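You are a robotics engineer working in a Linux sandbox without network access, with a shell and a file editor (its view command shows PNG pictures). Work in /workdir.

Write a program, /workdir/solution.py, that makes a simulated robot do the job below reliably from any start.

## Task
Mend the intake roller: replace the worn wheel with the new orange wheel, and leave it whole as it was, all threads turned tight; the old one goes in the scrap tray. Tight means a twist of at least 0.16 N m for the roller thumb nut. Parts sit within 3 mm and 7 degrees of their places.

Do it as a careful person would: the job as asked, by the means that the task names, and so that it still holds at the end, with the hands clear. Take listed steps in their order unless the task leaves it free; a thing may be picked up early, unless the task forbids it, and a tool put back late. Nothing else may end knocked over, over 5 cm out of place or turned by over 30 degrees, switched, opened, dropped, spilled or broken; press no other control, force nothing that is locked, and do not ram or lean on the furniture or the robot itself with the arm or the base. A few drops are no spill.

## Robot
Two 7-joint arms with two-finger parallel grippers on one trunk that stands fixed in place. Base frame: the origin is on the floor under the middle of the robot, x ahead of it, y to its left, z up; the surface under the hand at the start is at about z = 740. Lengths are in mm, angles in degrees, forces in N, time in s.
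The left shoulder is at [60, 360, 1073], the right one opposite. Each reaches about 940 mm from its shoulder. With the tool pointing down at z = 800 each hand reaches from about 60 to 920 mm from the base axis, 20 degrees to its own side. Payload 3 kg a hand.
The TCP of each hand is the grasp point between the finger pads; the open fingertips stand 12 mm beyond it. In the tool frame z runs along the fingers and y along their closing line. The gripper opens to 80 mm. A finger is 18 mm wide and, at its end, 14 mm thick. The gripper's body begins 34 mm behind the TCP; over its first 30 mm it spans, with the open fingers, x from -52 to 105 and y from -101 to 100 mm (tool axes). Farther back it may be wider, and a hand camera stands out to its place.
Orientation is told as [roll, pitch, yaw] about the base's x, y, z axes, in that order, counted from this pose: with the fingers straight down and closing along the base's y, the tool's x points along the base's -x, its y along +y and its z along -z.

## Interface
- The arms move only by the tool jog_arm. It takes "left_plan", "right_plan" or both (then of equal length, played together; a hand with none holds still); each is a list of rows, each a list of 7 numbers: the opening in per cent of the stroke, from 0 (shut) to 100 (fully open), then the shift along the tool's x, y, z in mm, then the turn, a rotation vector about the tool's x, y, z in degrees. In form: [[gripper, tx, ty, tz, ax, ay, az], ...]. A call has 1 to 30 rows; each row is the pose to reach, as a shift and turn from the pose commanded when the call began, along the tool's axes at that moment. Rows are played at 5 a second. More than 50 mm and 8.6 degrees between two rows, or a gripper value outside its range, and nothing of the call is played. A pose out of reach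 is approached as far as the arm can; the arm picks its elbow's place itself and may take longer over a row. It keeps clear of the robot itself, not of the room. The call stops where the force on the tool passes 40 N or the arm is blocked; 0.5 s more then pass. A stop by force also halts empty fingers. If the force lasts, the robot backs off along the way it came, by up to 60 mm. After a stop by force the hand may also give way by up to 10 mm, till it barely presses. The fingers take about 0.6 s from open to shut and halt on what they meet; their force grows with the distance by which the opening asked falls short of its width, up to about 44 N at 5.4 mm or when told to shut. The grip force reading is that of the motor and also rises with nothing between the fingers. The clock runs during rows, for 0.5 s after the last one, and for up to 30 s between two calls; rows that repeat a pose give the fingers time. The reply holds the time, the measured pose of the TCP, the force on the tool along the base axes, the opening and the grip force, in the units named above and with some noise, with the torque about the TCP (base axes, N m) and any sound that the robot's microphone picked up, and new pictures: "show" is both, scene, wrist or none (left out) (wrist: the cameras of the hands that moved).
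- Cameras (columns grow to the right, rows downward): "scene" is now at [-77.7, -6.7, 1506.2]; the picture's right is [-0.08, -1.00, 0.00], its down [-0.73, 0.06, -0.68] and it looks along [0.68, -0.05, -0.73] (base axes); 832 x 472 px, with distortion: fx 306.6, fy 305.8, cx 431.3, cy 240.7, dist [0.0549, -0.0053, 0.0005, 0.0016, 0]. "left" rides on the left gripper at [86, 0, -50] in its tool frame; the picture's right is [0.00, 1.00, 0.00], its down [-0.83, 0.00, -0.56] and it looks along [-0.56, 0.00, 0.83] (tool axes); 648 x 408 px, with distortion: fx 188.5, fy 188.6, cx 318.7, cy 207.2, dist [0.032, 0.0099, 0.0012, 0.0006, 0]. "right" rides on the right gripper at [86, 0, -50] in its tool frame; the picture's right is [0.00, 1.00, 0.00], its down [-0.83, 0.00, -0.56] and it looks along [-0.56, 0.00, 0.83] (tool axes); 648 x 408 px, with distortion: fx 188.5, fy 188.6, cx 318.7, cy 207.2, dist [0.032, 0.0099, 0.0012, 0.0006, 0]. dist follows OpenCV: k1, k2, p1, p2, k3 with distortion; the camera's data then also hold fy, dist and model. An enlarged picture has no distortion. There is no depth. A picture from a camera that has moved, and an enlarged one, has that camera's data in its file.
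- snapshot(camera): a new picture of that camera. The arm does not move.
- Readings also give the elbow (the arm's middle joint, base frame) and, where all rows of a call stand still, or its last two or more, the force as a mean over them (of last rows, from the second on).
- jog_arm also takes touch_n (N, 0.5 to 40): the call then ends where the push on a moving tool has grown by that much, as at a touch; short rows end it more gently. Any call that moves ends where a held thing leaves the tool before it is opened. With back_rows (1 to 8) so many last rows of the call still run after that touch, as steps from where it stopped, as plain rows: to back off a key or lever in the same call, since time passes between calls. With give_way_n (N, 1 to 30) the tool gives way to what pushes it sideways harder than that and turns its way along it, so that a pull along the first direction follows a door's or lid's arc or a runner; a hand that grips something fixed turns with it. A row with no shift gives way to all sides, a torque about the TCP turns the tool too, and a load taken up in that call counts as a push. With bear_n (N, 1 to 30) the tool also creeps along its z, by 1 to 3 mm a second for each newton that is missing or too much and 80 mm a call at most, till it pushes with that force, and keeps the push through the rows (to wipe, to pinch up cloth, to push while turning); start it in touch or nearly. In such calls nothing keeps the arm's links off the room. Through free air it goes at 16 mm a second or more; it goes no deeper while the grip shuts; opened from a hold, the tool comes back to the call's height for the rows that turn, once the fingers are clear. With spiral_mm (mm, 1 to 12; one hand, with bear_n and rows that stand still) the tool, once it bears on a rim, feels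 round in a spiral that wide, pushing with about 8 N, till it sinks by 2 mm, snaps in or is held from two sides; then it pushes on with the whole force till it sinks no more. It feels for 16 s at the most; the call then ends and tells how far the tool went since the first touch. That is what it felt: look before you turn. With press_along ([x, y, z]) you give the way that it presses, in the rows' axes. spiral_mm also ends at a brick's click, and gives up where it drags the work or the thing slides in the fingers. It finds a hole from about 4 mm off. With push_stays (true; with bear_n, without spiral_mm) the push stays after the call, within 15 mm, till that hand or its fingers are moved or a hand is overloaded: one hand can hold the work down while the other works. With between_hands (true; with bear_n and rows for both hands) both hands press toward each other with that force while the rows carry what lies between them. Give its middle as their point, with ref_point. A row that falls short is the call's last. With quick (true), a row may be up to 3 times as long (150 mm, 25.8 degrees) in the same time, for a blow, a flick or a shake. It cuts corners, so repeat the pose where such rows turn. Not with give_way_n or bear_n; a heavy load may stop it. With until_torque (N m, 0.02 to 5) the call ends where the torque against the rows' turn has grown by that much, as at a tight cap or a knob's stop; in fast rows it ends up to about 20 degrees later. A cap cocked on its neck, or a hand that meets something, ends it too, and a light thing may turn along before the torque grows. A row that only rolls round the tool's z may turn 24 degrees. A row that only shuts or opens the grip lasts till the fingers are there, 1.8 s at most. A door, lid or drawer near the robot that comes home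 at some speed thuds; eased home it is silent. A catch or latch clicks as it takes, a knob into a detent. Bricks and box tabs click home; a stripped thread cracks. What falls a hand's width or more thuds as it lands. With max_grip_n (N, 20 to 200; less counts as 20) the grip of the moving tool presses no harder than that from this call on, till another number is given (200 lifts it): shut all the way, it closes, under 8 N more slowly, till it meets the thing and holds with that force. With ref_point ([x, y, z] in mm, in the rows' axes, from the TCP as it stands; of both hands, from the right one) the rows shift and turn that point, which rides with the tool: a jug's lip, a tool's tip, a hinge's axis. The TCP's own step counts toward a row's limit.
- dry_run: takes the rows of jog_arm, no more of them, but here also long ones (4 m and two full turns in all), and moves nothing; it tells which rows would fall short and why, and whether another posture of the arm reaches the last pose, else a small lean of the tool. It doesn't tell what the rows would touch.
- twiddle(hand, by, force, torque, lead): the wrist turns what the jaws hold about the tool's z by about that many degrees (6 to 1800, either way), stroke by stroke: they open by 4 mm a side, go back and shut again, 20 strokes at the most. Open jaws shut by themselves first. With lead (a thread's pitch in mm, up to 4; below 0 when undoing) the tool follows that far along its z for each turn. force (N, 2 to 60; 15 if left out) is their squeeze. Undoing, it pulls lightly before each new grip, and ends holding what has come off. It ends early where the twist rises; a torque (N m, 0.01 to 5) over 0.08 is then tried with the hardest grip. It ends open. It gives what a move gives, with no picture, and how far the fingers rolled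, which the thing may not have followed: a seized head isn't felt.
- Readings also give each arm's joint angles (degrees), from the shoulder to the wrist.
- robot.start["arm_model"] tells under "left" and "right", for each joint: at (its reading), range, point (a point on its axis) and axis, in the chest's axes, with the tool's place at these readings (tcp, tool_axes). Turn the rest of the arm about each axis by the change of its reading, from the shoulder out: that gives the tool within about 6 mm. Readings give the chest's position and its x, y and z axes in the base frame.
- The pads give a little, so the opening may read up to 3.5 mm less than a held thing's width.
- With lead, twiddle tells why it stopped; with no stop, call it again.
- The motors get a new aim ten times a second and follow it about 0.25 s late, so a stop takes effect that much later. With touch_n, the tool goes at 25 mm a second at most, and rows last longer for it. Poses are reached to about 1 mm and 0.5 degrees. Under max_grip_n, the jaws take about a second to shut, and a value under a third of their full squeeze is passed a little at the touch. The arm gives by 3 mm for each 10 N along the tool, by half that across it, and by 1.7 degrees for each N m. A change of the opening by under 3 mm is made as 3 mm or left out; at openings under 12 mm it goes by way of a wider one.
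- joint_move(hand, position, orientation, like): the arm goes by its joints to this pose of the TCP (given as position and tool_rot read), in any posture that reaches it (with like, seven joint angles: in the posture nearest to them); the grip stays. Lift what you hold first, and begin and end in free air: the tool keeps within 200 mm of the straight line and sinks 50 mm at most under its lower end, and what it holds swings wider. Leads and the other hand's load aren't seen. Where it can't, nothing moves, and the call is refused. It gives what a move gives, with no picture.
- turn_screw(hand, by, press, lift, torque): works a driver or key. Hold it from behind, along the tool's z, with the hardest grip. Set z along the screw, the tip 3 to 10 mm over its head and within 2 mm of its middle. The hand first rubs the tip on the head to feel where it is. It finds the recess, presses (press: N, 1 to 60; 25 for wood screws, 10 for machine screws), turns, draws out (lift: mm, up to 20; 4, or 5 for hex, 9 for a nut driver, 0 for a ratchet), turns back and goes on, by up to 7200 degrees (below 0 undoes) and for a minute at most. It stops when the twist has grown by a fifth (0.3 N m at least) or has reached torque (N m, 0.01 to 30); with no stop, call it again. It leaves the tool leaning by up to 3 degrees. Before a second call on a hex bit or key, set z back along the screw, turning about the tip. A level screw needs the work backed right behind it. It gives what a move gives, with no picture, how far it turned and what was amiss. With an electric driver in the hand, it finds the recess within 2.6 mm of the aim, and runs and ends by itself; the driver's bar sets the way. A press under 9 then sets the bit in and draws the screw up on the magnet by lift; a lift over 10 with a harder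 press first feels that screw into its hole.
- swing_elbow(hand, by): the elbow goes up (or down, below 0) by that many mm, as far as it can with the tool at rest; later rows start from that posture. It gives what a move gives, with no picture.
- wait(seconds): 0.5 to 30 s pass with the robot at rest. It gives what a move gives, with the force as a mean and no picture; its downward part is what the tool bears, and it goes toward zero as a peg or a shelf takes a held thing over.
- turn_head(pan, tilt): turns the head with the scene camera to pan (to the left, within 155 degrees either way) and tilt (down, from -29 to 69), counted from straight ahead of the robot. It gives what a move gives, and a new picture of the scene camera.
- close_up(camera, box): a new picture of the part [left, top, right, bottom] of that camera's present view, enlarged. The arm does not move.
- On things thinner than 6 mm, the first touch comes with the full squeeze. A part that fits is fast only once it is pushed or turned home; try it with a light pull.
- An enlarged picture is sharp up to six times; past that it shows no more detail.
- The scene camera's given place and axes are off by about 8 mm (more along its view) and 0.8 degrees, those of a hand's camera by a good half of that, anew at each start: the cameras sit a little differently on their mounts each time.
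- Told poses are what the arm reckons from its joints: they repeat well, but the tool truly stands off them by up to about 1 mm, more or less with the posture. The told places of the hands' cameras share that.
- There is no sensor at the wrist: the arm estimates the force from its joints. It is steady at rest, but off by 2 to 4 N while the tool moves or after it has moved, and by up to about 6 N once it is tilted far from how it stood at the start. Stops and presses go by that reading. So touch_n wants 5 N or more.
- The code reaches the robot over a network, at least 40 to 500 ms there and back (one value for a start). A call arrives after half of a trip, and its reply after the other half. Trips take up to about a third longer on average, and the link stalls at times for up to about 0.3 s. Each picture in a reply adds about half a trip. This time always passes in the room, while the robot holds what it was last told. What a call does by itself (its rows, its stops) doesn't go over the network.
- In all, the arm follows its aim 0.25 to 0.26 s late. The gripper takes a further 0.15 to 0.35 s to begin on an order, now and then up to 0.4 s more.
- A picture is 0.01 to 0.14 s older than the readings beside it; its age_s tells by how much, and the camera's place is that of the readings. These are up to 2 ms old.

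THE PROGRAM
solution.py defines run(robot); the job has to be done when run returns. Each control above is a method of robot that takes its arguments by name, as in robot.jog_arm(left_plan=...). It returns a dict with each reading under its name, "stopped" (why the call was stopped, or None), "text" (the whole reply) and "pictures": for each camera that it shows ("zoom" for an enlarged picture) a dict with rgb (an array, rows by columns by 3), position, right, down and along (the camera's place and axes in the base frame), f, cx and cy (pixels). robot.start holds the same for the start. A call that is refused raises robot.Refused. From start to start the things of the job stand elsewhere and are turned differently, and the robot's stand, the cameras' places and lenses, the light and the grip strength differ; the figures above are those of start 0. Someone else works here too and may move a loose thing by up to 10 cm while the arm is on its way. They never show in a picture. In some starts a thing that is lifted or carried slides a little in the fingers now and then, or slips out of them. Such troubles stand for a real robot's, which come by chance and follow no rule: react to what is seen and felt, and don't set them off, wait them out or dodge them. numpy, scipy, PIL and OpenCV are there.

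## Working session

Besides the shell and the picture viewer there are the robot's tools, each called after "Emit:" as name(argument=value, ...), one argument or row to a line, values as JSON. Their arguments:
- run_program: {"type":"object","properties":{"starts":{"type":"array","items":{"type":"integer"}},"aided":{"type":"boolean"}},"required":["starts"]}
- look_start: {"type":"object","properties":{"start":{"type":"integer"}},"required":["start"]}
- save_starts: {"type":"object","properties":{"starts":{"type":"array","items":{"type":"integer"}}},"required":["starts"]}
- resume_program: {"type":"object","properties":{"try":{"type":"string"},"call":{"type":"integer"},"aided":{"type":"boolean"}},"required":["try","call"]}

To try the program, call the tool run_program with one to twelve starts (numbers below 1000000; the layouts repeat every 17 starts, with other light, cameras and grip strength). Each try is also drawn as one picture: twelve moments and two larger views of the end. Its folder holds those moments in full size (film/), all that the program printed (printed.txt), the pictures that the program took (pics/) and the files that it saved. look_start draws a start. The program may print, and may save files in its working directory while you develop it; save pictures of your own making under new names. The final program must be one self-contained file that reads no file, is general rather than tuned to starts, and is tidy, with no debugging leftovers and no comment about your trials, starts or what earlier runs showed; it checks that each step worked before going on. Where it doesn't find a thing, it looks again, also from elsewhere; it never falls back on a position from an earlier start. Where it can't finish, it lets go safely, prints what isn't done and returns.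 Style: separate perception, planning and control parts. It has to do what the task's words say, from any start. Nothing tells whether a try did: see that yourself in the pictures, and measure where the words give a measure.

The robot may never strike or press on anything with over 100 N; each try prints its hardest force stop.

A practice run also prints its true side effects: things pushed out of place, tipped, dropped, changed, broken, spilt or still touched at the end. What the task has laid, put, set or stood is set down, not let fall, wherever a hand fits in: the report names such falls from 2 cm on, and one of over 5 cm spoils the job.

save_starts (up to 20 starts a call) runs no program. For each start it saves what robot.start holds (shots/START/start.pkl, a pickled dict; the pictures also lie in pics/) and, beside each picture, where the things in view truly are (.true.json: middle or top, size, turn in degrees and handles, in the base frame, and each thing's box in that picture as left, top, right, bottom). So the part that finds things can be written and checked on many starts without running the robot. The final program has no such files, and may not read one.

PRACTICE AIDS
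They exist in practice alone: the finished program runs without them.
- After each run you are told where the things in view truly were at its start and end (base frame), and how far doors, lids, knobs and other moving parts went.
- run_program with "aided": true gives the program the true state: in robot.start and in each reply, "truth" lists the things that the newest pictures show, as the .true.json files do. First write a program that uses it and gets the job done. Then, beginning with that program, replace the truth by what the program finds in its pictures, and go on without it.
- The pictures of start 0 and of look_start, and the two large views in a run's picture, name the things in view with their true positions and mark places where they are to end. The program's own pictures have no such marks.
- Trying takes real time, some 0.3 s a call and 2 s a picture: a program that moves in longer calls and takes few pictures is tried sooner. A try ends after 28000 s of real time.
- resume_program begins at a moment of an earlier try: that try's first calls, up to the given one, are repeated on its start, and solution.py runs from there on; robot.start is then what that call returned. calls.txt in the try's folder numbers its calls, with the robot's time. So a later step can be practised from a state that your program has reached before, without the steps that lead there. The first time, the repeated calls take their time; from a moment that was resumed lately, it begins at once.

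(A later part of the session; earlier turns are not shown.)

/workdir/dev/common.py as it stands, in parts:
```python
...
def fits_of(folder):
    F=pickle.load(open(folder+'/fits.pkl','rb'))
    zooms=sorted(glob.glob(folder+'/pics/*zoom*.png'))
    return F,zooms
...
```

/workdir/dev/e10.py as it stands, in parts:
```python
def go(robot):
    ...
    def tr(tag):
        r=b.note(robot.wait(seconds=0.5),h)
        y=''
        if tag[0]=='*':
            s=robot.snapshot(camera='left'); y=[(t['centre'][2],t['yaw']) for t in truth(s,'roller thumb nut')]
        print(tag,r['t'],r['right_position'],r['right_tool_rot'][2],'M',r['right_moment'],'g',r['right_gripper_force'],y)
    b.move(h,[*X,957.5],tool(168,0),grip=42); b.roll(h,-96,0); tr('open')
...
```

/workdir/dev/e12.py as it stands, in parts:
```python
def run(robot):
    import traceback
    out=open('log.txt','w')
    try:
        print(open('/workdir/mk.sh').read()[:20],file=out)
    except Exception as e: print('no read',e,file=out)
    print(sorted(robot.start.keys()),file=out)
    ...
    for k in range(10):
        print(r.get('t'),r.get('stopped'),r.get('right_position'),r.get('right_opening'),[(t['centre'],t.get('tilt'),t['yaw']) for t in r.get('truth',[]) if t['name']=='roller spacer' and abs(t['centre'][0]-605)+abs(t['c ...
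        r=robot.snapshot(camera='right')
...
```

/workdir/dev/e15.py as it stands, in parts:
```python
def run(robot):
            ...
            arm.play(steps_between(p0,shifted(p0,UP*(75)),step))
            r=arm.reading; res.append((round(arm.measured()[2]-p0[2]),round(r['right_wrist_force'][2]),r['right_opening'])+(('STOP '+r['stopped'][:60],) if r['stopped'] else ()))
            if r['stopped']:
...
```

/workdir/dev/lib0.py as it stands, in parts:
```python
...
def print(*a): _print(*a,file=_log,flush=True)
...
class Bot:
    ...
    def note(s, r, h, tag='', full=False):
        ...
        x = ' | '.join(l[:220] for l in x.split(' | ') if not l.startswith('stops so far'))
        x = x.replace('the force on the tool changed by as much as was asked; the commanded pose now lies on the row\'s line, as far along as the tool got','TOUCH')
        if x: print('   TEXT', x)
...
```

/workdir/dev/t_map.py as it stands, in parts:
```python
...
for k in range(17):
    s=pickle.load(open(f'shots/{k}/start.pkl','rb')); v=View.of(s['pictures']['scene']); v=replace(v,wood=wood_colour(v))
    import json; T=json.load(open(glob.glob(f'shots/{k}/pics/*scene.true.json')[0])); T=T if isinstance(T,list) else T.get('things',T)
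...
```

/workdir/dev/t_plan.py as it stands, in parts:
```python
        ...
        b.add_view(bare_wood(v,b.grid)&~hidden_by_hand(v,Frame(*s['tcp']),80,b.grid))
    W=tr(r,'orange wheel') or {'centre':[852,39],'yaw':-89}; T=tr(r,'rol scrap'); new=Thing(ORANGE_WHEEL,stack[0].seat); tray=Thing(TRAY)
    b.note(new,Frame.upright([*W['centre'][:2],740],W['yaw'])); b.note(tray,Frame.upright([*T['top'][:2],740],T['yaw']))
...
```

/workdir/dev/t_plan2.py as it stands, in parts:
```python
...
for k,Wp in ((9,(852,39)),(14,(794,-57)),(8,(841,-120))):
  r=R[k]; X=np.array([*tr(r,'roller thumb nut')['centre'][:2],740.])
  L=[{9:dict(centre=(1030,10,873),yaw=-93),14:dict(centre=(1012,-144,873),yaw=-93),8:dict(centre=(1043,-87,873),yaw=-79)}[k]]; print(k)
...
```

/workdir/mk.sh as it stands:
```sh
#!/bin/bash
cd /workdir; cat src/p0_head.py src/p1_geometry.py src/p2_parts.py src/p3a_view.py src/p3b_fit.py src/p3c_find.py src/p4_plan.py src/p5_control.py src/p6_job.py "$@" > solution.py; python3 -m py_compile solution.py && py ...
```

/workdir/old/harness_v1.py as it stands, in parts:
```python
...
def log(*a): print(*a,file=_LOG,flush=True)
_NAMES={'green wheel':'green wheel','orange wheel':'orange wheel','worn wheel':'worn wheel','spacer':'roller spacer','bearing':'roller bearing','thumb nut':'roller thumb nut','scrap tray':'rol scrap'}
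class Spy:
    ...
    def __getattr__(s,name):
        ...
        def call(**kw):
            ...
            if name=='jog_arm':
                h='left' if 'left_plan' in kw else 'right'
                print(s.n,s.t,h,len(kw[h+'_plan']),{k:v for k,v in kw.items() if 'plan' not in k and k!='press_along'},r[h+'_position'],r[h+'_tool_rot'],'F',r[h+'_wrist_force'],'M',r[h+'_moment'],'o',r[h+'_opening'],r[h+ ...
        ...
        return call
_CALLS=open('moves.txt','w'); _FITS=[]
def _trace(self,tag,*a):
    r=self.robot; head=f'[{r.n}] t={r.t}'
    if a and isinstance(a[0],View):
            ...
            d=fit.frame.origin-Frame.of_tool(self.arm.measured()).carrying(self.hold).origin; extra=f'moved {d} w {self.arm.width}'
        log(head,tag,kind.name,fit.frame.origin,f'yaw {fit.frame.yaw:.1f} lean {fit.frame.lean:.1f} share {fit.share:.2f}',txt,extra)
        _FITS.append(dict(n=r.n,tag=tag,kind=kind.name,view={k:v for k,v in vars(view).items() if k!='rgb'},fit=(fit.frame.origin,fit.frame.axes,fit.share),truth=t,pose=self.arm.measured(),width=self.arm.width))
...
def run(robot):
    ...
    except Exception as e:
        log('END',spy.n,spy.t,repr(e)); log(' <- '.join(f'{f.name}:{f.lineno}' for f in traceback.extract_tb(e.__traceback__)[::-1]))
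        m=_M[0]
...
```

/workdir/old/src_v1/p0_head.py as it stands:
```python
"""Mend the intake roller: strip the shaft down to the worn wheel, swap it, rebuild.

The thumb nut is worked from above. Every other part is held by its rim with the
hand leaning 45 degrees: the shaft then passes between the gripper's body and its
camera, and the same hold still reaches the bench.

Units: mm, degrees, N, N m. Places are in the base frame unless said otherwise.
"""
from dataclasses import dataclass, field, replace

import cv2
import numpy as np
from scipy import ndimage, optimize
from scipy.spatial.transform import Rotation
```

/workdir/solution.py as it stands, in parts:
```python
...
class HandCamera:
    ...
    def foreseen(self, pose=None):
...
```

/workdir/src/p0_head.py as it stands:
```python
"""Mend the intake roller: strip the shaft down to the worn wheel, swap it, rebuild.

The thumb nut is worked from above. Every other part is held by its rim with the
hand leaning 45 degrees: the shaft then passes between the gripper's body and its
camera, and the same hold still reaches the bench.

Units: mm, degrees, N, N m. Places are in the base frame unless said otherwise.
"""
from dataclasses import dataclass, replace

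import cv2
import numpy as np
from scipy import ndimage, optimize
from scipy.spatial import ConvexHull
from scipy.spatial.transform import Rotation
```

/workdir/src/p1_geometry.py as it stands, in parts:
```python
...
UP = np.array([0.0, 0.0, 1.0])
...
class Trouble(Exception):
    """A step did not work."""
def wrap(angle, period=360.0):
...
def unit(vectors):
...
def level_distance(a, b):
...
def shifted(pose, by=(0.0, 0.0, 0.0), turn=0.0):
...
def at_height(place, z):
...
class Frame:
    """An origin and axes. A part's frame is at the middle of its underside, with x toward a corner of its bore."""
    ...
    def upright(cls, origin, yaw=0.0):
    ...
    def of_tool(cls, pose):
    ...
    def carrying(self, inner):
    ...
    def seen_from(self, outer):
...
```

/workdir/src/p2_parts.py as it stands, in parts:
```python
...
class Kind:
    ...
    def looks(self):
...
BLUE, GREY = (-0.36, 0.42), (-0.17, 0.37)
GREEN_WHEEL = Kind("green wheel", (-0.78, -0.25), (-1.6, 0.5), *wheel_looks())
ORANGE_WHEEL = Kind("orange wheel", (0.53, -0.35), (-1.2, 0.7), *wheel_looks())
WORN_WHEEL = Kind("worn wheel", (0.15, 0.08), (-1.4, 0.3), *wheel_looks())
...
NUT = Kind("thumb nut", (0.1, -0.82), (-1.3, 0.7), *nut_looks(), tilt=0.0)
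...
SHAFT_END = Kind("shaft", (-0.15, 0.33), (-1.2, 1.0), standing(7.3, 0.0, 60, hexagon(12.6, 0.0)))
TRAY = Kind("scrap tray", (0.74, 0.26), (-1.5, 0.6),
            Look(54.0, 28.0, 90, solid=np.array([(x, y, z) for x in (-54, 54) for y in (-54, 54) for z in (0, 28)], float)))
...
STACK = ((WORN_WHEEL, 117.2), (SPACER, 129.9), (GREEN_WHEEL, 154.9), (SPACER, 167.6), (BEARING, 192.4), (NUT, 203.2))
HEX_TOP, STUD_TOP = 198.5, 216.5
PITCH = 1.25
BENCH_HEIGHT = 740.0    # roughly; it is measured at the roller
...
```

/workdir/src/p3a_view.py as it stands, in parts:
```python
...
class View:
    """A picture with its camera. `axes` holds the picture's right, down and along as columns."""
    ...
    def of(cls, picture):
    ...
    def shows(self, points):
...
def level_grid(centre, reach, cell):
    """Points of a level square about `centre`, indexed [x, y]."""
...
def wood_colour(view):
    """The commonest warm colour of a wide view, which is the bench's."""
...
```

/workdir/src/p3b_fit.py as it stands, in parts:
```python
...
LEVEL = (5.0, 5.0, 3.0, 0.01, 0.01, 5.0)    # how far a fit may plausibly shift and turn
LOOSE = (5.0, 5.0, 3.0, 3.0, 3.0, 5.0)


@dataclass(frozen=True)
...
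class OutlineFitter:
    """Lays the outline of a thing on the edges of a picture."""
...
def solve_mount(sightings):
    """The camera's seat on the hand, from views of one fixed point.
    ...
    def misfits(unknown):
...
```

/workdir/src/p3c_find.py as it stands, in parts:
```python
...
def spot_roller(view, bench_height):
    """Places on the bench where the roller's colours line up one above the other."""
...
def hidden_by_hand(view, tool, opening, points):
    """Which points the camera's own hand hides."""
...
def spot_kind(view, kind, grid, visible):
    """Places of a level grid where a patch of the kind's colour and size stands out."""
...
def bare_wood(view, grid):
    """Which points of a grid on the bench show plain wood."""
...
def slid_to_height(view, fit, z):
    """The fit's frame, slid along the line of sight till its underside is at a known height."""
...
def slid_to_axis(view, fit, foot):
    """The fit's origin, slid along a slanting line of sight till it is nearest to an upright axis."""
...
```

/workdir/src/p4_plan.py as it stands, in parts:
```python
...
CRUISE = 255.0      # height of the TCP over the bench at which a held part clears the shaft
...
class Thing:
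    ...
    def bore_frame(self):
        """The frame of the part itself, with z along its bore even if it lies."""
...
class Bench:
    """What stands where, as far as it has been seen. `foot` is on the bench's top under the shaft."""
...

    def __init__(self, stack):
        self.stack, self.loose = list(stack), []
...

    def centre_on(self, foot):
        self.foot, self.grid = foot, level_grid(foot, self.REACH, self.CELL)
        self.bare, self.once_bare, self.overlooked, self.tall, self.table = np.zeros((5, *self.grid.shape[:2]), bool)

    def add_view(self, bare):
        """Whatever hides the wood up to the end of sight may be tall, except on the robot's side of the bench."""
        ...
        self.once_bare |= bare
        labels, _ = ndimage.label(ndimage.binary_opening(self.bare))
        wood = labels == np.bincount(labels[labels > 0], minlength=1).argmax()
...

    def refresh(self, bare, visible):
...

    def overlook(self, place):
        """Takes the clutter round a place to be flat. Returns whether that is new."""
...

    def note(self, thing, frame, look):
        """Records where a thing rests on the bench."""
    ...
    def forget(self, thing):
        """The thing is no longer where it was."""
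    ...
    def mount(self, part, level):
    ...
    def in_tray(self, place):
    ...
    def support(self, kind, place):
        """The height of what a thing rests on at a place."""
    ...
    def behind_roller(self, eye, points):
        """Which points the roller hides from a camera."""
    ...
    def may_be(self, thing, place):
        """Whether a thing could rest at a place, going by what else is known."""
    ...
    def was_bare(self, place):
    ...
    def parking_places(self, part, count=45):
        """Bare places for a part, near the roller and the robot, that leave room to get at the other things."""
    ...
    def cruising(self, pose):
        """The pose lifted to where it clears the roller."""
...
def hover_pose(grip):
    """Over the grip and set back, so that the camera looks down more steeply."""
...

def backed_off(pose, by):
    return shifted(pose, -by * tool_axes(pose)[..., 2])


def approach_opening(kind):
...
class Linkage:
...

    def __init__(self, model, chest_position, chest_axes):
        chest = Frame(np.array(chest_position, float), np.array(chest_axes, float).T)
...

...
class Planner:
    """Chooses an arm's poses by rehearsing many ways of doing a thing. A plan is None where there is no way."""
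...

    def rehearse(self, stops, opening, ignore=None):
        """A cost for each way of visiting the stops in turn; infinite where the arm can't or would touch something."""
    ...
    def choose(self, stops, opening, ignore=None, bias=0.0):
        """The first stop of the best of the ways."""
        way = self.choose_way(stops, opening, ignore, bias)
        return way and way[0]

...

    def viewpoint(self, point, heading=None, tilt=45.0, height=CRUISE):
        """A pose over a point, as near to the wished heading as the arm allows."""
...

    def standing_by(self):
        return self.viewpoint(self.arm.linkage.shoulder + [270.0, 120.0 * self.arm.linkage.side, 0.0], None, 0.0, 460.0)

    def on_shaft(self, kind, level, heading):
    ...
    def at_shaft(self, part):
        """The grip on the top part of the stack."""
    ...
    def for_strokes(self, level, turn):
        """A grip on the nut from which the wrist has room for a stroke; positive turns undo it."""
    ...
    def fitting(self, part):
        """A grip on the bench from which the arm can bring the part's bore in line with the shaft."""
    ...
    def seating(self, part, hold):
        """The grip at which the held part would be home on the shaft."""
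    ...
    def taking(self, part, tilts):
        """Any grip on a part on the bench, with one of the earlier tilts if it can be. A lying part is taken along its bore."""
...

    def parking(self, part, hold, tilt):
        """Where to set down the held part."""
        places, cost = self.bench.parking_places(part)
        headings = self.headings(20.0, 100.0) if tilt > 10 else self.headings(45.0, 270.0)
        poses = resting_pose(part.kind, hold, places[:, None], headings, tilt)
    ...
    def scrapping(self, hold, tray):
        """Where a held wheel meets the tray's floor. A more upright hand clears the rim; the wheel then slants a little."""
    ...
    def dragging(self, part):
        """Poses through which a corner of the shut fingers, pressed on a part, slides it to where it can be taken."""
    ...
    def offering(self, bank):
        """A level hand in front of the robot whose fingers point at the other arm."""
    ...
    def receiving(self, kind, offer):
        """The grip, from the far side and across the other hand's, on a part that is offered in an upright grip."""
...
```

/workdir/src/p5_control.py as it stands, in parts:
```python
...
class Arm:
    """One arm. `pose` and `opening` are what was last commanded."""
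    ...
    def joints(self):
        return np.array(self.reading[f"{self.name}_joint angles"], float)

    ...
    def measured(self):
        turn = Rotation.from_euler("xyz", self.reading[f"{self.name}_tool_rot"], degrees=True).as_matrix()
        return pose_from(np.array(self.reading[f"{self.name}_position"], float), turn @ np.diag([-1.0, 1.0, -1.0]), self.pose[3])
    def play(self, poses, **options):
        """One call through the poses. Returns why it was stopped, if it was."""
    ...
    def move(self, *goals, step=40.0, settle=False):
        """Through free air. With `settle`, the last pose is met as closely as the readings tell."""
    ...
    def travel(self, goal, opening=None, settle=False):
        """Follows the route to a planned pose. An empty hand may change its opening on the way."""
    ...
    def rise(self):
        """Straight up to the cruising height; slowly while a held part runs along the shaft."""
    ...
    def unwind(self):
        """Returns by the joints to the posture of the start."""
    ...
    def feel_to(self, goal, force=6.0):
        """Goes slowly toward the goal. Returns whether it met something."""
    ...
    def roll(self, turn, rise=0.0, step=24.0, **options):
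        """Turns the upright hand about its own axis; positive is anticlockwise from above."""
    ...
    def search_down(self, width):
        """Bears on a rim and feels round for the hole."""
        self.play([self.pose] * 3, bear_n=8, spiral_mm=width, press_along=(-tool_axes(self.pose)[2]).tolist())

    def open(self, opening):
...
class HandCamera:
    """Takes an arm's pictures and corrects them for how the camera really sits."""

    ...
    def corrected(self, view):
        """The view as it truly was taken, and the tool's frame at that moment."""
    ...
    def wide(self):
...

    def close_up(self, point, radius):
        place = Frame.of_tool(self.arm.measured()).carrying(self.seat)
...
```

```bash
cd /workdir; python3 - <<'E'
p='/workdir/src/p4_plan.py'; s=open(p).read()
s=s.replace('''def backed_off(pose, by):''','''def resting_tilt(hold):
    """How the hand best leans to leave the held part standing; lying, if it can't come near enough to that."""
    across, _, along = hold.axes[:, 2]
    standing, lying = wrap(np.degrees(np.arctan2(across, -along)) + np.array([0.0, 90.0]) - 12.0, 180.0) + 12.0
    return float(np.clip(standing if -52.0 < standing < 77.0 else lying, -20.0, 45.0))


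def backed_off(pose, by):''')
s=s.replace('''    def parking(self, part, hold, tilt):
        """Where to set down the held part."""
        places, cost = self.bench.parking_places(part)
''','''    def parking(self, part, hold):
        """Where to set down the held part."""
        (places, cost), tilt = self.bench.parking_places(part), resting_tilt(hold)
''')
s=s.replace('''    def standing_by(self):''','''    def lookout(self, point, heading=None):
        """A leaning pose that looks at a point of the bench from above or, if that is out of reach, from nearer by."""
        toward = unit(at_height(self.arm.linkage.shoulder - point, 0.0))
        poses = (self.viewpoint(point + back * toward, heading) for back in (0.0, 90.0, 180.0))
        return next((pose for pose in poses if pose is not None), None)

    def standing_by(self):''')
s=s.replace('''    def overlook(self, place):''','''    def block(self, place):
        self.bare &= level_distance(self.grid, place) > 20.0

    def overlook(self, place):''')
open(p,'w').write(s)
E
cat > src/p6_job.py <<'E'


# ---------------------------------------------------------------- control: looking

class Observer:
    """Carries a hand's camera about and keeps the record of the bench true."""

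    def __init__(self, robot, arm, planner):
        self.arm, self.planner, self.bench = arm, planner, arm.bench
        self.camera = HandCamera(robot, arm)

    def measure_roller(self, foot):
        """Views the nut from several sides. That gives the roller's axis, the camera's true seat and a map of the bench."""
        arm, camera, bench, seat = self.arm, self.camera, self.bench, STACK[-1][1]
        outward, side = np.degrees(np.arctan2(*(foot - arm.linkage.shoulder)[1::-1])), arm.linkage.side
        tour = ((180.0, 0.0, 300.0), (outward + 100 * side, 0.0, 275.0), (outward + 70 * side, 45.0, CRUISE),
                (outward + 35 * side, 45.0, 330.0), (outward - 20 * side, 45.0, CRUISE), (outward, 0.0, 275.0))
        sightings, wide_views = [], []
        bench.centre_on(foot)
        for heading, tilt, height in tour:
            pose = self.planner.viewpoint(foot, heading, tilt, height)
            if pose is None:
                continue
            arm.move(at_height(pose, max(pose[2], arm.pose[2])), pose, pose)
            wide_views.append(camera.wide())
            camera.wood = np.median([wood_colour(view) for view in wide_views], 0)
            if not sightings:
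                places = spot_roller(camera.corrected(wide_views[-1])[0], BENCH_HEIGHT)
                foot = next((place for place in places if level_distance(place, foot) < 70.0), foot)
            told = camera.close_up(foot + (seat + NUT.height) * UP, 30.0 if sightings else 42.0)
            view, tool = camera.corrected(told)
            fit = OutlineFitter(view, NUT).fit(NUT.upright, Frame.upright(foot + seat * UP), 10.0 if len(sightings) > 1 else 24.0,
                                               ANY_HEIGHT, np.arange(-16.0, 17.0, 8.0))
            if fit.share > 0.55:
                sightings.append((told, tool.axes, told.position + (fit.frame.origin - view.position) @ view.axes @ told.axes.T))
                camera.mount, nut, misfits = solve_mount(sightings)
                if misfits.max() > 1.5:
                    sightings.pop(misfits.argmax())
                    camera.mount, nut, _ = solve_mount(sightings)
                foot = nut - seat * UP
        if len(sightings) < 4:
            return False
        bench.centre_on(foot)
        for told in wide_views:
            view, tool = camera.corrected(told)
            bench.add_view(bare_wood(view, bench.grid) & ~hidden_by_hand(view, tool, arm.width, bench.grid))
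        return True

    def in_sight(self, view, tool, points):
        hidden = hidden_by_hand(view, tool, self.arm.width, points) | self.bench.behind_roller(view.position, points)
        return view.shows(points) & ~hidden

    def look_round(self):
        """A wide view, which also brings the map of the bench up to date."""
        view, tool = self.camera.corrected(self.camera.wide())
        grid = self.bench.grid
        steep = level_distance(grid, view.position) < 1.2 * (view.position[2] - grid[..., 2])
        self.bench.refresh(bare_wood(view, grid), steep & self.in_sight(view, tool, grid))
        return view, tool

    def close_up(self, look, frame, reach):
        return self.camera.corrected(self.camera.close_up(frame.place(0.75 * look.height * UP), 1.5 * look.radius + reach + 3.0))

    def inspect(self, kind, guess, reach, freedom=LEVEL, depths=(0.0,)):
        """The fit of an upright thing near a guess, and the close-up in which it was made."""
        view, _ = self.close_up(kind.upright, guess, reach)
        return OutlineFitter(view, kind).fit(kind.upright, guess, reach, freedom, depths), view

    # ------------------------------------------------------------ loose things

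    def identify(self, thing, place, reach=10.0):
        """Whether a close-up shows a thing near a place. Where it is and which way up then go on record."""
        guess = Frame.upright(at_height(place, self.bench.support(thing.kind, place)))
        view, _ = self.close_up(thing.look, guess, reach)
        fitter = OutlineFitter(view, thing.kind)
        fit = fitter.fit(thing.look, guess, reach)
        if thing.fell or fit.share < 0.8:
            fits = [fit] + [fitter.fit(look, guess, reach) for look in thing.kind.looks if look is not thing.look]
            fit = max(fits, key=lambda other: other.share + 0.2 * (other.look is thing.look and not thing.fell))
        # Other things have the silhouette of a lying part, but not on what was bare bench.
        if fit.share < (0.6 if fit.look is not thing.kind.lying else 0.68 if self.bench.was_bare(place) else 0.88):
            return False
        self.bench.note(thing, slid_to_height(view, fit, self.bench.support(thing.kind, fit.frame.origin)), fit.look)
        return True

    def examine(self, thing):
        """Looks closely and aslant at a part that fell, which tells its two faces apart."""
        for height in (130.0, CRUISE):
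            pose = self.planner.viewpoint(thing.frame.origin, None, 0.0, height)
            if pose is not None:
                self.arm.travel(pose, Arm.STROKE)
                if self.identify(thing, thing.frame.origin):
                    break
        thing.fell = False

    def likely_places(self, thing, last):
        """Where a wide view shows something like the thing, nearest to its last place first."""
        view, tool = self.look_round()
        grid = level_grid(at_height(view.position, self.bench.foot[2] + 0.6 * thing.kind.height), 450.0, 2.5)
        places = [place for place in spot_kind(view, thing.kind, grid, self.in_sight(view, tool, grid))[:12]
                  if self.bench.may_be(thing, place)][:6]
        if thing in self.bench.loose and view.shows(last):
            places = [last] + [place for place in places if level_distance(place, last) > 6.0]
        return sorted(places, key=lambda place: level_distance(place, last) + 300.0 * (thing.fell and not self.bench.was_bare(place)))

    def find(self, thing, pose=None):
        """Searches for a loose thing: from a pose if one is given, from over its last place, then from all round."""
        foot = self.bench.foot
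        last = foot if thing.frame is None else thing.frame.origin
        ring = ((-170, 0), (0, 170), (0, -170), (-120, -340), (100, -340), (-120, 340), (100, 340))
        wishes = [(last, None)] * (thing.frame is not None) + [(foot, -60.0), (foot, 60.0)] + [(foot + (x, y, 0), None) for x, y in ring]
        suspects = [last]
        while pose is not None or wishes:
            pose = self.planner.lookout(*wishes.pop(0)) if pose is None else pose
            if pose is None:
                continue
            self.arm.travel(pose, Arm.STROKE)
            pose, places = None, self.likely_places(thing, last)[:4]
            if any(self.identify(thing, place) for place in places):
                return self.examine(thing) if thing.fell else None
            for place in places:
                if self.bench.was_bare(place) and len(suspects) < 6 and level_distance(np.array(suspects), place).min() > 40.0:
                    suspects.append(place)
                    wishes.insert(0, (place, None))
        self.bench.forget(thing)
        raise Trouble(f"the {thing.kind.name} was not found")

    # ------------------------------------------------------------ the shaft

    def views_of_shaft(self, tilt):
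        """Moves from one place over the shaft to the next, beginning where the hand is if that will do."""
        foot, pose = self.bench.foot, self.arm.pose
        if level_distance(pose, foot) < 10.0 and abs(pose[4] - tilt) < 5.0 and pose[2] > foot[2] + CRUISE - 5.0:
            yield
        for heading, lean in ((None, 0.0), (pose[3] + 90.0, tilt), (pose[3] - 90.0, 0.0)):
            goal = self.planner.viewpoint(foot, heading, lean, 275.0)
            if goal is not None:
                self.arm.travel(goal, Arm.STROKE)
                yield

    def shaft_yaw(self):
        for _ in self.views_of_shaft(45.0):
            fit, _ = self.inspect(SHAFT_END, Frame.upright(self.bench.foot + HEX_TOP * UP), 1.6)
            if fit.share > 0.6:
                return fit.frame.yaw
        raise Trouble("the shaft's end was not seen")

    def level_on_shaft(self, part):
        """How high a part sits on the shaft, or None if it is not seen there."""
        foot = self.bench.foot
        for _ in self.views_of_shaft(part.kind.tilt):
            if part.kind is NUT:
                fit, view = self.inspect(NUT, Frame.upright(foot + (part.seat + 6.0) * UP), 7.0, ANY_HEIGHT, (-7.0, 0.0, 7.0))
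                place = slid_to_axis(view, fit, foot)
                if fit.share > 0.55 and level_distance(place, foot) < 3.0:
                    return float(place[2] - foot[2])
                continue
            for level in (part.seat, HEX_TOP):
                if self.inspect(part.kind, Frame.upright(foot + level * UP), 2.4)[0].share > 0.5:
                    return level
        return None

    def see_in_hand(self, part, hold):
        """A held part's frame in tool axes as a close-up shows it, or None."""
        guess = Frame.of_tool(self.arm.measured()).carrying(hold)
        view, tool = self.close_up(part.look, guess, 7.0)
        fit = OutlineFitter(view, part.kind).fit(part.look, guess, 7.0, LOOSE)
        return fit.frame.seen_from(tool) if fit.share >= 0.5 else None


# ---------------------------------------------------------------- control: taking and leaving

GRIP = 35.0             # N
NUT_GRIP = 40.0         # enough to hold a twist well over what is asked


class Handler:
    """Takes and leaves parts with one arm. `hold` is the frame of the `held` part in tool axes."""

    def __init__(self, robot, name, bench):
        self.bench, self.arm = bench, Arm(robot, name, bench)
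        self.planner = Planner(self.arm, bench)
        self.observer = Observer(robot, self.arm, self.planner)
        self.held = self.hold = None

    def held_frame(self):
        return Frame.of_tool(self.arm.measured()).carrying(self.hold)

    def stand_by(self):
        self.arm.travel(self.planner.standing_by(), Arm.STROKE)

    def grip(self, part):
        if not self.arm.grip(2 * part.kind.radius, NUT_GRIP if part.kind is NUT else GRIP):
            raise Trouble(f"the fingers missed the {part.kind.name}")

    def take(self, part, grip, frame):
        """Feels its way to a grip from nearby and closes on the part."""
        arm, start = self.arm, self.arm.pose
        if arm.feel_to(grip, 8.0):
            if np.linalg.norm(arm.pose[:3] - grip[:3]) > 6.0:
                raise Trouble(f"the hand met something at the {part.kind.name}")
            arm.move(shifted(arm.pose, 1.5 * unit(start[:3] - grip[:3])))
        self.grip(part)
        self.held, self.hold = part, frame.seen_from(Frame.of_tool(arm.pose))

    def let_go(self, clearance=16.0):
        """Returns the place of the bench under the part."""
        part, frame = self.held, self.held_frame()
        self.held = None
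        self.arm.open(2 * part.kind.radius + clearance)
        return Frame.upright(at_height(frame.place(part.kind.height / 2 * UP), self.bench.foot[2]), frame.yaw)

    def check_hold(self):
        """Measures how the held part lies in the hand. Returns False if it has slid far."""
        seen = None if self.held.lies else self.observer.see_in_hand(self.held, self.hold)
        if seen is None:
            return True
        shift, lean, self.hold = sifted_hold(self.hold, seen, self.held.kind.height, self.observer.camera.seat.origin)
        return shift < 3.5 and lean < 5.0

    def pick_up(self, part, grip):
        """Takes a part from the bench, after a last look from close by."""
        planned, look, opening = part.frame, part.look, approach_opening(part.kind)
        self.arm.travel(hover_pose(grip), opening)
        seen = self.observer.identify(part, planned.origin) and part.look is look
        grip = shifted(grip, part.frame.origin - planned.origin)
        turned = part.lies and abs(wrap(part.frame.yaw - planned.yaw, 180.0)) > 12.0
        blocked = level_distance(part.frame.origin, planned.origin) > 3.0 and self.planner.choose([grip], opening, part) is None
        if not seen or turned or blocked:
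            raise Trouble(f"the {part.kind.name} has moved")
        self.arm.move(shifted(grip, 32.0 * UP))
        self.take(part, grip, part.bore_frame())
        self.bench.forget(part)
        self.arm.rise()

    def lower(self, pose, slack):
        """Brings the held part down by touch. It must come within `slack` of the height foreseen."""
        self.arm.travel(None if pose is None else shifted(pose, 32.0 * UP))
        if self.arm.feel_to(shifted(pose, -8.0 * UP)) and self.arm.pose[2] > pose[2] + 5.0:
            self.arm.move(shifted(self.arm.pose, 3.0 * UP))
            self.arm.feel_to(shifted(pose, -8.0 * UP), 8.0)
        if self.arm.pose[2] > pose[2] + slack:
            self.bench.block(pose[:3])
            raise Trouble(f"something is in the way of the {self.held.kind.name}")

    def set_down(self):
        """Leaves the held part on a free place of the bench, standing if it can."""
        part = self.held
        self.lower(self.planner.parking(part, self.hold), 20.0)
        part.fell = part.lies or 10.0 < self.held_frame().lean
        self.bench.note(part, self.let_go(), part.look)
        self.arm.move(hover_pose(self.arm.pose), step=20.0)
        if not self.observer.identify(part, part.frame.origin):
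            self.observer.find(part)
        if part.fell:
            self.observer.examine(part)

    def grip_to_shift(self, part):
        """A lying part is best taken with the hand leaning back, since leaning forward then stands it up."""
        return self.planner.taking(part, (-25.0, -16.0, 0.0, 20.0, 40.0) if part.lies else (45.0, 35.0, 25.0, 15.0, 0.0, -15.0))

    def shift(self, part):
        """Moves a part to a better place."""
        self.observer.find(part)
        grip = self.grip_to_shift(part)
        if grip is not None:
            self.pick_up(part, grip)
            self.set_down()

    def drag(self, part):
        """Slides a part out of a place where the fingers can't close on it."""
        self.observer.find(part)
        way, arm = self.planner.dragging(part), self.arm
        if way is None:
            return
        arm.travel(shifted(way[0], 30.0 * UP), 0.0, settle=True)
        if arm.feel_to(shifted(way[0], -8.0 * UP)):
            pressed = [at_height(pose, arm.pose[2]) for pose in way]
            arm.move(pressed[-1], step=6.0)
            self.bench.note(part, Frame(part.frame.origin + way[-1][:3] - way[0][:3], part.frame.axes), part.look)
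        arm.rise()

    def get_clear(self):
        """After a step went wrong: leaves the hand empty and over the bench."""
        arm, part = self.arm, self.held
        arm.pose = arm.measured()
        if part is not None and arm.holds and part not in self.bench.stack:
            arm.rise()
            self.check_hold()
            self.set_down()
        elif part is not None:
            self.bench.forget(part)
            part.frame, part.fell = self.let_go(20.0), True
        elif arm.opening < arm.width - 2.0:
            arm.open(arm.width + 20.0)
        if arm.pose[4] > 60.0:
            arm.move(backed_off(arm.pose, 70.0))
        arm.rise()


# ---------------------------------------------------------------- the job

STROKE_TURN = 288.0
NUT_TWIST = 0.3         # N m
NUT_LEAD_IN = 11.0      # the nut meets the stud this far over its seat
TRIES = 7


class Mender:
    """The job's steps. Each starts from what is on record, so it can be tried again after `recover`."""

    def __init__(self, robot):
        self.robot = robot
        self.parts = [Thing(kind, seat) for kind, seat in STACK]
        self.new_wheel, self.tray = Thing(ORANGE_WHEEL, self.parts[0].seat), Thing(TRAY)
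        self.bench = Bench(self.parts)
        self.main, self.helper = (Handler(robot, name, self.bench) for name in ("left", "right"))
        self.laid_in_tray = False

    def steps(self):
        worn, *middle, bearing, nut = self.parts
        return [("find the roller", self.survey, None),
                ("find the orange wheel", self.look_for, self.new_wheel),
                ("find the scrap tray", self.look_for, self.tray),
                ("take off the thumb nut", self.take_off, nut),
                ("take off the bearing", self.take_off, bearing),
                ("see how the shaft is turned", self.measure_shaft, None),
                *((f"take off the {part.kind.name}", self.take_off, part) for part in reversed(middle)),
                ("put the worn wheel in the scrap tray", self.scrap, worn),
                *((f"put on the {part.kind.name}", self.put_on, part) for part in (self.new_wheel, *middle, bearing)),
                ("screw the thumb nut on tight", self.screw_on, nut),
                ("see that the worn wheel is still in the tray", self.scrap, worn)]

    def attempt(self, step, *things):
        for count in range(TRIES):
            try:
                if count:
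                    self.recover(unwind=count % 3 == 0)
                return step(*things)
            except (Trouble, self.robot.Refused) as trouble:
                reason = trouble
        raise Trouble(reason)

    def recover(self, unwind=False):
        if self.helper.held is not None:
            self.main.get_clear()
            self.main.stand_by()
        self.helper.get_clear()
        self.helper.stand_by()
        self.main.get_clear()
        if unwind:
            self.main.stand_by()
            self.main.arm.unwind()

    def leave_safely(self):
        """Empties the hands, if need be straight down where they are, and lifts them clear."""
        try:
            self.attempt(self.recover)
        except Trouble:
            for handler in (self.main, self.helper):
                arm = handler.arm
                with suppress(Trouble, self.robot.Refused):
                    while arm.holds and arm.pose[2] > self.bench.foot[2] and not arm.feel_to(shifted(arm.pose, -100.0 * UP)):
                        continue
                with suppress(Trouble, self.robot.Refused):
                    arm.open(arm.width + 20.0)
                    arm.rise()

    # ------------------------------------------------------------ finding

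    def roller_candidates(self):
        """Places where the head's camera shows something like the roller; from other angles too, once the arms are aside."""
        picture = self.robot.start["pictures"]["scene"]
        for pan in (0.0, 25.0, -25.0, None):
            view = View.of(picture)
            yield from spot_roller(replace(view, wood=wood_colour(view)), BENCH_HEIGHT)[:2]
            if pan is not None:
                self.main.stand_by()
                self.helper.stand_by()
                picture = self.robot.turn_head(pan=pan, tilt=45.0)["pictures"]["scene"]

    def survey(self):
        for foot in self.roller_candidates():
            if foot[1] * self.main.arm.linkage.side < 0:
                self.main, self.helper = self.helper, self.main
            self.helper.stand_by()
            if self.main.observer.measure_roller(foot):
                return
        raise Trouble("the roller was not found")

    def look_for(self, thing):
        pose = self.main.arm.pose
        self.main.observer.find(thing, self.bench.cruising(pose) if pose[4] > 20.0 else None)

    def measure_shaft(self):
        spacer = self.parts[-3]
        grip = self.main.planner.at_shaft(spacer)
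        self.main.arm.travel(None if grip is None else self.bench.cruising(grip), Arm.STROKE)
        yaw = self.main.observer.shaft_yaw()
        for part in (self.new_wheel, *self.parts):
            part.yaw = yaw

    def locate(self, part):
        """Finds a part that got away, on the shaft or on the bench."""
        if part in self.bench.stack or part in self.bench.loose:
            return
        level = self.main.observer.level_on_shaft(part)
        if level is not None:
            return self.bench.mount(part, level)
        try:
            self.main.observer.find(part)
        except Trouble:
            if part.kind is NUT:
                raise
            self.feel_for(part)

    def feel_for(self, part):
        """Makes sure by touch of a part that should be on its seat but was not seen."""
        self.bench.mount(part, part.seat)
        self.take_on_shaft(part)
        self.main.let_go()
        self.main.arm.rise()

    # ------------------------------------------------------------ loose parts

    def fetch(self, part):
        """Takes a part from the bench in the grip that it needs at the shaft."""
        main = self.main
        ready = (part.kind.upright, part.kind.flipped if part.kind is WORN_WHEEL else None)
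        for _ in range(TRIES):
            grip = main.planner.fitting(part) if part.look in ready else None
            main.observer.find(part, None if grip is None else self.bench.cruising(hover_pose(grip)))
            grip = main.planner.fitting(part) if part.look in ready else None
            if grip is not None:
                return main.pick_up(part, grip)
            self.improve(part, turn_over=part.look not in ready and not part.lies)
        raise Trouble(f"the {part.kind.name} can't be brought into a good grip")

    def improve(self, part, turn_over):
        """Does one thing toward having a part upright at a place where it is easy to take."""
        main, helper = self.main, self.helper
        grip = main.planner.taking(part, (0.0,)) if turn_over else None
        if grip is not None:
            return self.turn_over(part, grip)
        ways = ((main, main.grip_to_shift, main.shift), (helper, helper.grip_to_shift, helper.shift),
                (main, main.planner.dragging, main.drag), (helper, helper.planner.dragging, helper.drag))
        for handler, plan, act in ways:
            if plan(part) is not None:
                if handler is main:
                    return act(part)
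                main.stand_by()
                act(part)
                return helper.stand_by()
        if not self.bench.overlook(part.frame.origin):
            raise Trouble(f"the {part.kind.name} is out of reach")

    def turn_over(self, part, grip):
        """One hand picks the part up, the other takes it by its underside and sets it down."""
        giver, taker = self.main, self.helper
        giver.pick_up(part, grip)
        for bank in (45.0, -45.0):
            offer = giver.planner.offering(bank)
            grip = None if offer is None else taker.planner.receiving(part.kind, offer)
            if grip is not None:
                break
        else:
            raise Trouble("the hands can't meet")
        giver.arm.travel(offer, settle=True)
        taker.arm.travel(backed_off(grip, 80.0), approach_opening(part.kind))
        taker.arm.move(backed_off(grip, 30.0), settle=True)
        taker.take(part, grip, Frame.of_tool(grip).carrying(giver.hold))
        giver.let_go()
        part.look = part.kind.upright
        giver.arm.move(backed_off(offer, 80.0), step=20.0)
        giver.stand_by()
        taker.set_down()
        taker.stand_by()

    # ------------------------------------------------------------ stripping the shaft

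    def take_on_shaft(self, part):
        main, bench = self.main, self.bench
        grip = main.planner.for_strokes(part.level, STROKE_TURN) if part.kind is NUT else main.planner.at_shaft(part)
        main.arm.travel(None if grip is None else bench.cruising(grip), Arm.STROKE, settle=True)
        main.observer.look_round()
        main.arm.open(approach_opening(part.kind))
        main.arm.move(shifted(grip, 14.0 * UP), step=25.0)
        try:
            main.take(part, grip, Frame.upright(bench.foot + part.level * UP, part.yaw))
        except Trouble:
            bench.forget(part)
            raise

    def lift_off_shaft(self, part):
        main = self.main
        self.take_on_shaft(part)
        if part.kind is NUT:
            self.unscrew(part)
        main.arm.rise()
        self.bench.forget(part)
        main.check_hold()
        if part.look.period == 120:
            part.yaw += 60.0 * round(wrap(main.held_frame().yaw - part.yaw, 120.0) / 60.0)

    def take_off(self, part):
        self.locate(part)
        if part in self.bench.stack:
            self.lift_off_shaft(part)
            self.main.set_down()

    def scrap(self, wheel):
        main, bench = self.main, self.bench
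        self.locate(wheel)
        main.observer.find(self.tray)
        if wheel in bench.stack:
            self.lift_off_shaft(wheel)
            self.new_wheel.yaw = wheel.yaw
        else:
            self.look_for(wheel)
            if bench.in_tray(wheel.frame.origin) and (self.laid_in_tray or main.grip_to_shift(wheel) is None):
                return
            self.fetch(wheel)
            main.check_hold()
        self.laid_in_tray = False
        main.lower(main.planner.scrapping(main.hold, self.tray), 12.0)
        bench.note(wheel, main.let_go(8.0), wheel.look)
        self.laid_in_tray = True
        main.arm.rise()
        for thing in (self.tray, wheel):
            main.observer.find(thing, bench.cruising(main.arm.pose))
        if not bench.in_tray(wheel.frame.origin):
            raise Trouble("the worn wheel is not in the tray")

    # ------------------------------------------------------------ rebuilding

    def bring_to_stud(self, part):
        """Holds a part just over the stud, in line with the shaft. Returns the pose that would have it home."""
        main, bench = self.main, self.bench
        self.take_off(part)
        self.fetch(part)
        grip = main.planner.for_strokes(part.seat, -STROKE_TURN) if part.kind is NUT else main.planner.seating(part, main.hold)
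        main.arm.travel(None if grip is None else bench.cruising(grip), settle=True)
        if not main.check_hold():
            raise Trouble(f"the {part.kind.name} has slid in the fingers")
        if part.look.period:
            grip = shifted(grip, turn=wrap(part.yaw - Frame.of_tool(grip).carrying(main.hold).yaw, 60.0))
        home = shifted(grip, bench.foot + part.seat * UP - Frame.of_tool(grip).carrying(main.hold).origin)
        main.arm.move(shifted(home, (STUD_TOP + 5.0 - part.seat) * UP), step=15.0, settle=True)
        return home

    def put_on(self, part):
        main, arm = self.main, self.main.arm
        home = self.bring_to_stud(part)
        for twist in (0.0, 3.0, -3.0, 6.0, -6.0, None):
            arm.feel_to(at_height(arm.pose, home[2] - 5.0))
            if arm.measured()[2] < home[2] + 3.0:
                break
            if twist is None:
                raise Trouble(f"the {part.kind.name} does not go onto the shaft")
            arm.move(shifted(at_height(home, arm.pose[2] + 2.0), turn=twist), settle=True)
            arm.search_down(2.0)
        self.bench.mount(part, part.seat)
        main.let_go()
        arm.rise()
        level = main.observer.level_on_shaft(part)
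        if level is None:
            self.feel_for(part)
        elif level != part.seat:
            part.level = level
            raise Trouble(f"the {part.kind.name} is not home")

    # ------------------------------------------------------------ the thumb nut

    def nut_is_caught(self):
        """Tries the held nut with a light pull."""
        arm = self.main.arm
        rest, before = arm.pose, arm.measured()[2]
        arm.play([shifted(rest, 3.0 * UP)] * 2)
        caught = arm.measured()[2] - before < 1.8
        if caught:
            arm.play([rest])
        return caught

    def regrip_nut(self, nut, start):
        arm = self.main.arm
        arm.open(2 * NUT.radius + 10.0)
        arm.roll(start[3] - arm.pose[3])
        arm.move(at_height(start, arm.pose[2]), settle=True)
        self.main.grip(nut)

    def unscrew(self, nut):
        arm = self.main.arm
        start = self.main.planner.on_shaft(NUT, nut.level, arm.pose[3])
        for _ in range(16):
            if arm.roll(STROKE_TURN, PITCH * STROKE_TURN / 360):
                raise Trouble("the thumb nut jams")
            if not self.nut_is_caught():
                return
            self.regrip_nut(nut, start)
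        raise Trouble("the thumb nut does not come off")

    def start_thread(self, nut, home):
        arm = self.main.arm
        arm.feel_to(shifted(home, 5.0 * UP))
        if arm.measured()[2] > home[2] + NUT_LEAD_IN + 2.0:
            arm.search_down(2.0)
        self.bench.mount(nut, nut.seat + NUT_LEAD_IN)
        for _ in range(3):
            arm.roll(-STROKE_TURN, bear_n=5)
            if self.nut_is_caught():
                return
            arm.roll(STROKE_TURN)
        self.bench.forget(nut)
        raise Trouble("the thumb nut does not take the thread")

    def tighten(self, nut, start):
        """Runs the nut down in quick strokes; a slow turn from a fresh grip then proves the twist."""
        arm = self.main.arm
        for _ in range(16):
            self.regrip_nut(nut, start)
            if arm.roll(-STROKE_TURN, -PITCH * STROKE_TURN / 360, until_torque=NUT_TWIST):
                self.regrip_nut(nut, start)
                if arm.roll(-60.0, step=3.0, until_torque=NUT_TWIST):
                    return
        raise Trouble("the thumb nut does not come tight")

    def screw_on(self, nut):
        main = self.main
        home = self.bring_to_stud(nut)
        self.start_thread(nut, home)
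        self.tighten(nut, main.planner.on_shaft(NUT, nut.seat, home[3]))
        main.let_go()
        main.arm.rise()
        level = main.observer.level_on_shaft(nut)
        if level is None or abs(level - nut.seat) > 3.0:
            self.bench.forget(nut)
            raise Trouble("the thumb nut is not home")
        nut.level = nut.seat


def run(robot):
    mender = Mender(robot)
    steps = mender.steps()
    for done, (_, step, thing) in enumerate(steps):
        try:
            mender.attempt(step, *[thing] * (thing is not None))
        except Trouble as trouble:
            mender.leave_safely()
            print(f"Stopped: {trouble}. Not done: {'; '.join(name for name, _, _ in steps[done:])}.")
            return
    print("The roller is mended and the worn wheel is in the scrap tray.")
E
sed -i 's/^from dataclasses import/from contextlib import suppress\nfrom dataclasses import/' src/p0_head.py
python3 - <<'E'
p='/workdir/src/p3b_fit.py'; s=open(p).read()
s=s.replace('''LOOSE = (5.0, 5.0, 3.0, 3.0, 3.0, 5.0)
''','''LOOSE = (5.0, 5.0, 3.0, 3.0, 3.0, 5.0)
ANY_HEIGHT = (5.0, 5.0, 8.0, 0.01, 0.01, 0.01)
''')
open(p,'w').write(s)
p='/workdir/src/p3c_find.py'; s=open(p).read()
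s+='''

def sifted_hold(hold, seen, height, eye):
    """How far a held part has shifted and tipped, and its new frame. Small changes that a picture tells poorly are left out."""
    top = hold.place(height * UP)
    shift, sight = seen.place(height * UP) - top, unit(top - eye)
    if abs(shift @ sight) < 5.0:
        shift -= (shift @ sight) * sight
    change = seen.seen_from(hold)
    axes = seen.axes if change.lean >= 5.0 else hold.carrying(Frame.upright(np.zeros(3), change.yaw)).axes
    return float(np.linalg.norm(shift)), change.lean, Frame(top + shift - height * axes[:, 2], axes)
'''
open(p,'w').write(s)
E
cat > dev/harness.py <<'E'


# ======== development harness
import pickle, time, traceback, sys
np.set_printoptions(precision=1, suppress=True, linewidth=200)
_LOG=open('log.txt','w'); _CALLS=open('moves.txt','w'); _FITS=[]; _M=[]; _S=[]
def log(*a):
    r=_S[0]; print(f'[{r.n}] t={r.t}',*[np.round(v,1) if isinstance(v,(float,np.ndarray)) else v for v in a],file=_LOG,flush=True)
_NAMES={'green wheel':'green wheel','orange wheel':'orange wheel','worn wheel':'worn wheel','spacer':'roller spacer','bearing':'roller bearing','thumb nut':'roller thumb nut','scrap tray':'rol scrap'}
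class Spy:
    def __init__(s,robot): s._r=robot; s.start=robot.start; s.Refused=robot.Refused; s.n=0; s.last=robot.start; s.t=0; s.truth=robot.start.get('truth') or []; s.zooms=0
    def __getattr__(s,name):
        f=getattr(s._r,name)
        def call(**kw):
            r=f(**kw); s.n+=1; s.last=r; s.t=r.get('t',s.t); s.zooms+=name=='close_up'
            if r.get('pictures') and r.get('truth'): s.truth=r['truth']
            x=[l for l in r['text'].split('\n') if l.startswith(('heard','stopped')) or 'reach' in l or 'went' in l]
            x=[l[:170] for l in x if 'changed by as much' not in l]
            if x: log('   TEXT',' | '.join(x))
            if name=='jog_arm':
                h='left' if 'left_plan' in kw else 'right'
                print(s.n,s.t,h,len(kw[h+'_plan']),{k:v for k,v in kw.items() if 'plan' not in k and k!='press_along'},r[h+'_position'],r[h+'_tool_rot'],'F',r[h+'_wrist_force'],'M',r[h+'_moment'],'o',r[h+'_opening'],r[h+'_gripper_force'],[int(v) for v in r[h+'_joint angles']],bool(r['stopped']),file=_CALLS,flush=True)
            return r
        return call
def _wrap(cls,name,before=None,after=None):
    f=getattr(cls,name)
    def g(self,*a,**k):
        if before: before(self,*a,**k)
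        r=f(self,*a,**k)
        if after: after(self,r,*a,**k)
        return r
    setattr(cls,name,g)
def _fi(self,view,kind): self.kind=kind
_wrap(OutlineFitter,'__init__',_fi)
def _fit(self,fit,look,guess,*a,**k):
    kind=self.kind; r=_S[0]; c=fit.frame.place(UP*look.height/2); txt=''; t=None
    fr=sys._getframe(2); tag=fr.f_code.co_name
    if tag in('inspect','<listcomp>'): tag=fr.f_back.f_code.co_name
    ts=[t for t in r.truth if t['name']==_NAMES.get(kind.name)]
    if ts:
        t=min(ts,key=lambda t:np.linalg.norm(np.array(t.get('centre') or t['top'])-c)); e=c-np.array(t.get('centre') or t['top'])
        txt=f"err {e} tilt {t.get('tilt')}"
    log('  ',tag,kind.name,kind.looks.index(look),fit.frame.origin,f'yaw {fit.frame.yaw:.1f} lean {fit.frame.lean:.1f} share {fit.share:.2f}',txt)
    _FITS.append(dict(n=r.n,zoom=r.zooms-1,tag=tag,kind=kind.name,look=kind.looks.index(look),view={k:v for k,v in vars(self.view).items() if k!='rgb'},fit=(fit.frame.origin,fit.frame.axes,fit.share),guess=(guess.origin,guess.axes),truth=t))
_wrap(OutlineFitter,'fit',after=_fit)
_sh=sifted_hold
def sifted_hold(hold,seen,*a):
    r=_sh(hold,seen,*a); log('   hold shift',r[0],'lean',r[1],'raw',seen.origin-hold.origin)
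    if r[0]>2.5 or r[1]>4: log('NOTE slid',r[0],r[1])
    return r
def _reh(self,cost,stops,*a,**k):
    fr=sys._getframe(2)
    while fr.f_code.co_name in('choose','choose_way','g'): fr=fr.f_back
    n=fr.f_code.co_name; ok=np.isfinite(cost)
    if n!='viewpoint' or not ok.any(): log('   plan',self.arm.name,n,f'{ok.sum()}/{len(ok)}',cost.min())
_wrap(Planner,'rehearse',after=_reh)
def _ft(self,r,goal,*a): log('   felt',r,self.measured()[:3]-goal[:3])
_wrap(Arm,'feel_to',after=_ft)
_wrap(Arm,'grip',after=lambda s,r,w,f: r or log('NOTE grip missed',s.width,w))
_wrap(Observer,'level_on_shaft',after=lambda s,r,p: log('   level',p.kind.name,r))
_wrap(Observer,'measure_roller',after=lambda s,r,f: log('   foot',r,s.bench.foot,'mount',s.camera.mount,s.arm.name))
_wrap(Handler,'pick_up',lambda s,p,g: log('   pick',s.arm.name,p.kind.name,g))
for _c,_n in ((Handler,'shift'),(Handler,'drag'),(Mender,'turn_over'),(Mender,'feel_for'),(Arm,'unwind'),(Bench,'overlook')):
    _wrap(_c,_n,lambda s,*a,_n=_n: log('NOTE',_n,getattr(getattr(s,'arm',None),'name',''),a and hasattr(a[0],'kind') and a[0].kind.name))
def _ti(self,*a):
    Exception.__init__(self,*a); log('TROUBLE',*a,' <- '.join(f.name for f in traceback.extract_stack()[::-1][1:9] if f.name not in('g','attempt','run'))[:90])
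Trouble.__init__=_ti
def _at(self,step,*things):
    log('STEP',step.__name__,*[t.kind.name for t in things])
    try:
        st=dict(parts=self.parts,new_wheel=self.new_wheel,tray=self.tray)
        pack=lambda t:dict(vars(t),kind=None,look=t.kind.looks.index(t.look),frame=t.frame and (t.frame.origin,t.frame.axes))
        allt=[*self.parts,self.new_wheel,self.tray]; b=self.bench
        pickle.dump(dict(things=[pack(t) for t in allt],bench={k:v for k,v in vars(b).items() if k not in('stack','loose','grid')},stack=[allt.index(t) for t in b.stack],loose=[allt.index(t) for t in b.loose],main=self.main.arm.name,laid=self.laid_in_tray,
            arms={h.arm.name:dict(pose=h.arm.pose,opening=h.arm.opening,mount=h.observer.camera.mount,wood=h.observer.camera.wood) for h in (self.main,self.helper)}),open(f'state{_S[0].n}.pkl','wb'))
    except Exception as e: log('state not saved',repr(e))
_wrap(Mender,'attempt',_at)
_wrap(Mender,'__init__',lambda s,r:_M.append(s))
_run=run
def run(robot):
    spy=Spy(robot); _S.append(spy)
    pickle.dump(robot.start,open('start.pkl','wb'))
    try: _run(spy); log('END')
    except Exception as e:
        log('END CRASH',repr(e),' <- '.join(f'{f.name}:{f.lineno}' for f in traceback.extract_tb(e.__traceback__)[::-1] if f.name!='g'))
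    pickle.dump(_FITS,open('fits.pkl','wb'))
E
cat > dev/sum.sh <<'E'
#!/bin/bash
# compact summary of a run: dev/sum.sh 018
for d in $(ls -d /workdir/runs/$1_start* | sort -t t -k4 -n); do
  echo "== ${d##*_}: $(grep ' END' $d/log.txt | cut -c1-250) | $(grep -h 'Stopped\|mended' $d/printed.txt | cut -c1-110)"
  grep -h 'heard\|TROUBLE\|NOTE' $d/log.txt | cut -c1-170 | head -${2:-8}
done
E
./mk.sh dev/harness.py; for i in $(seq 0 16); do grep -h -A3 '"worn wheel"' shots/$i/*/*scene*.true.json shots/$i/*scene*.true.json 2>/dev/null | tr -d ' \n' | grep -o '"wornwheel","centre":\[[^]]*\]\?' | head -1; done | head -20; ls shots/3 | head
```

```text
"wornwheel","centre":[505.0,-30.0,864.0]
"wornwheel","centre":[505.0,70.0,864.0]
"wornwheel","centre":[705.0,-230.0,864.0]
"wornwheel","centre":[655.0,-130.0,864.0]
"wornwheel","centre":[655.0,-80.0,864.0]
"wornwheel","centre":[555.0,-80.0,864.0]
"wornwheel","centre":[605.0,-230.0,864.0]
"wornwheel","centre":[655.0,-80.0,864.0]
"wornwheel","centre":[705.0,-130.0,864.0]
"wornwheel","centre":[755.0,20.0,864.0]
"wornwheel","centre":[555.0,-80.0,864.0]
"wornwheel","centre":[605.0,-30.0,864.0]
"wornwheel","centre":[605.0,-30.0,864.0]
"wornwheel","centre":[505.0,-30.0,864.0]
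"wornwheel","centre":[705.0,-130.0,864.0]
"wornwheel","centre":[505.0,70.0,864.0]
"wornwheel","centre":[605.0,-30.0,864.0]
pics
start.pkl
```

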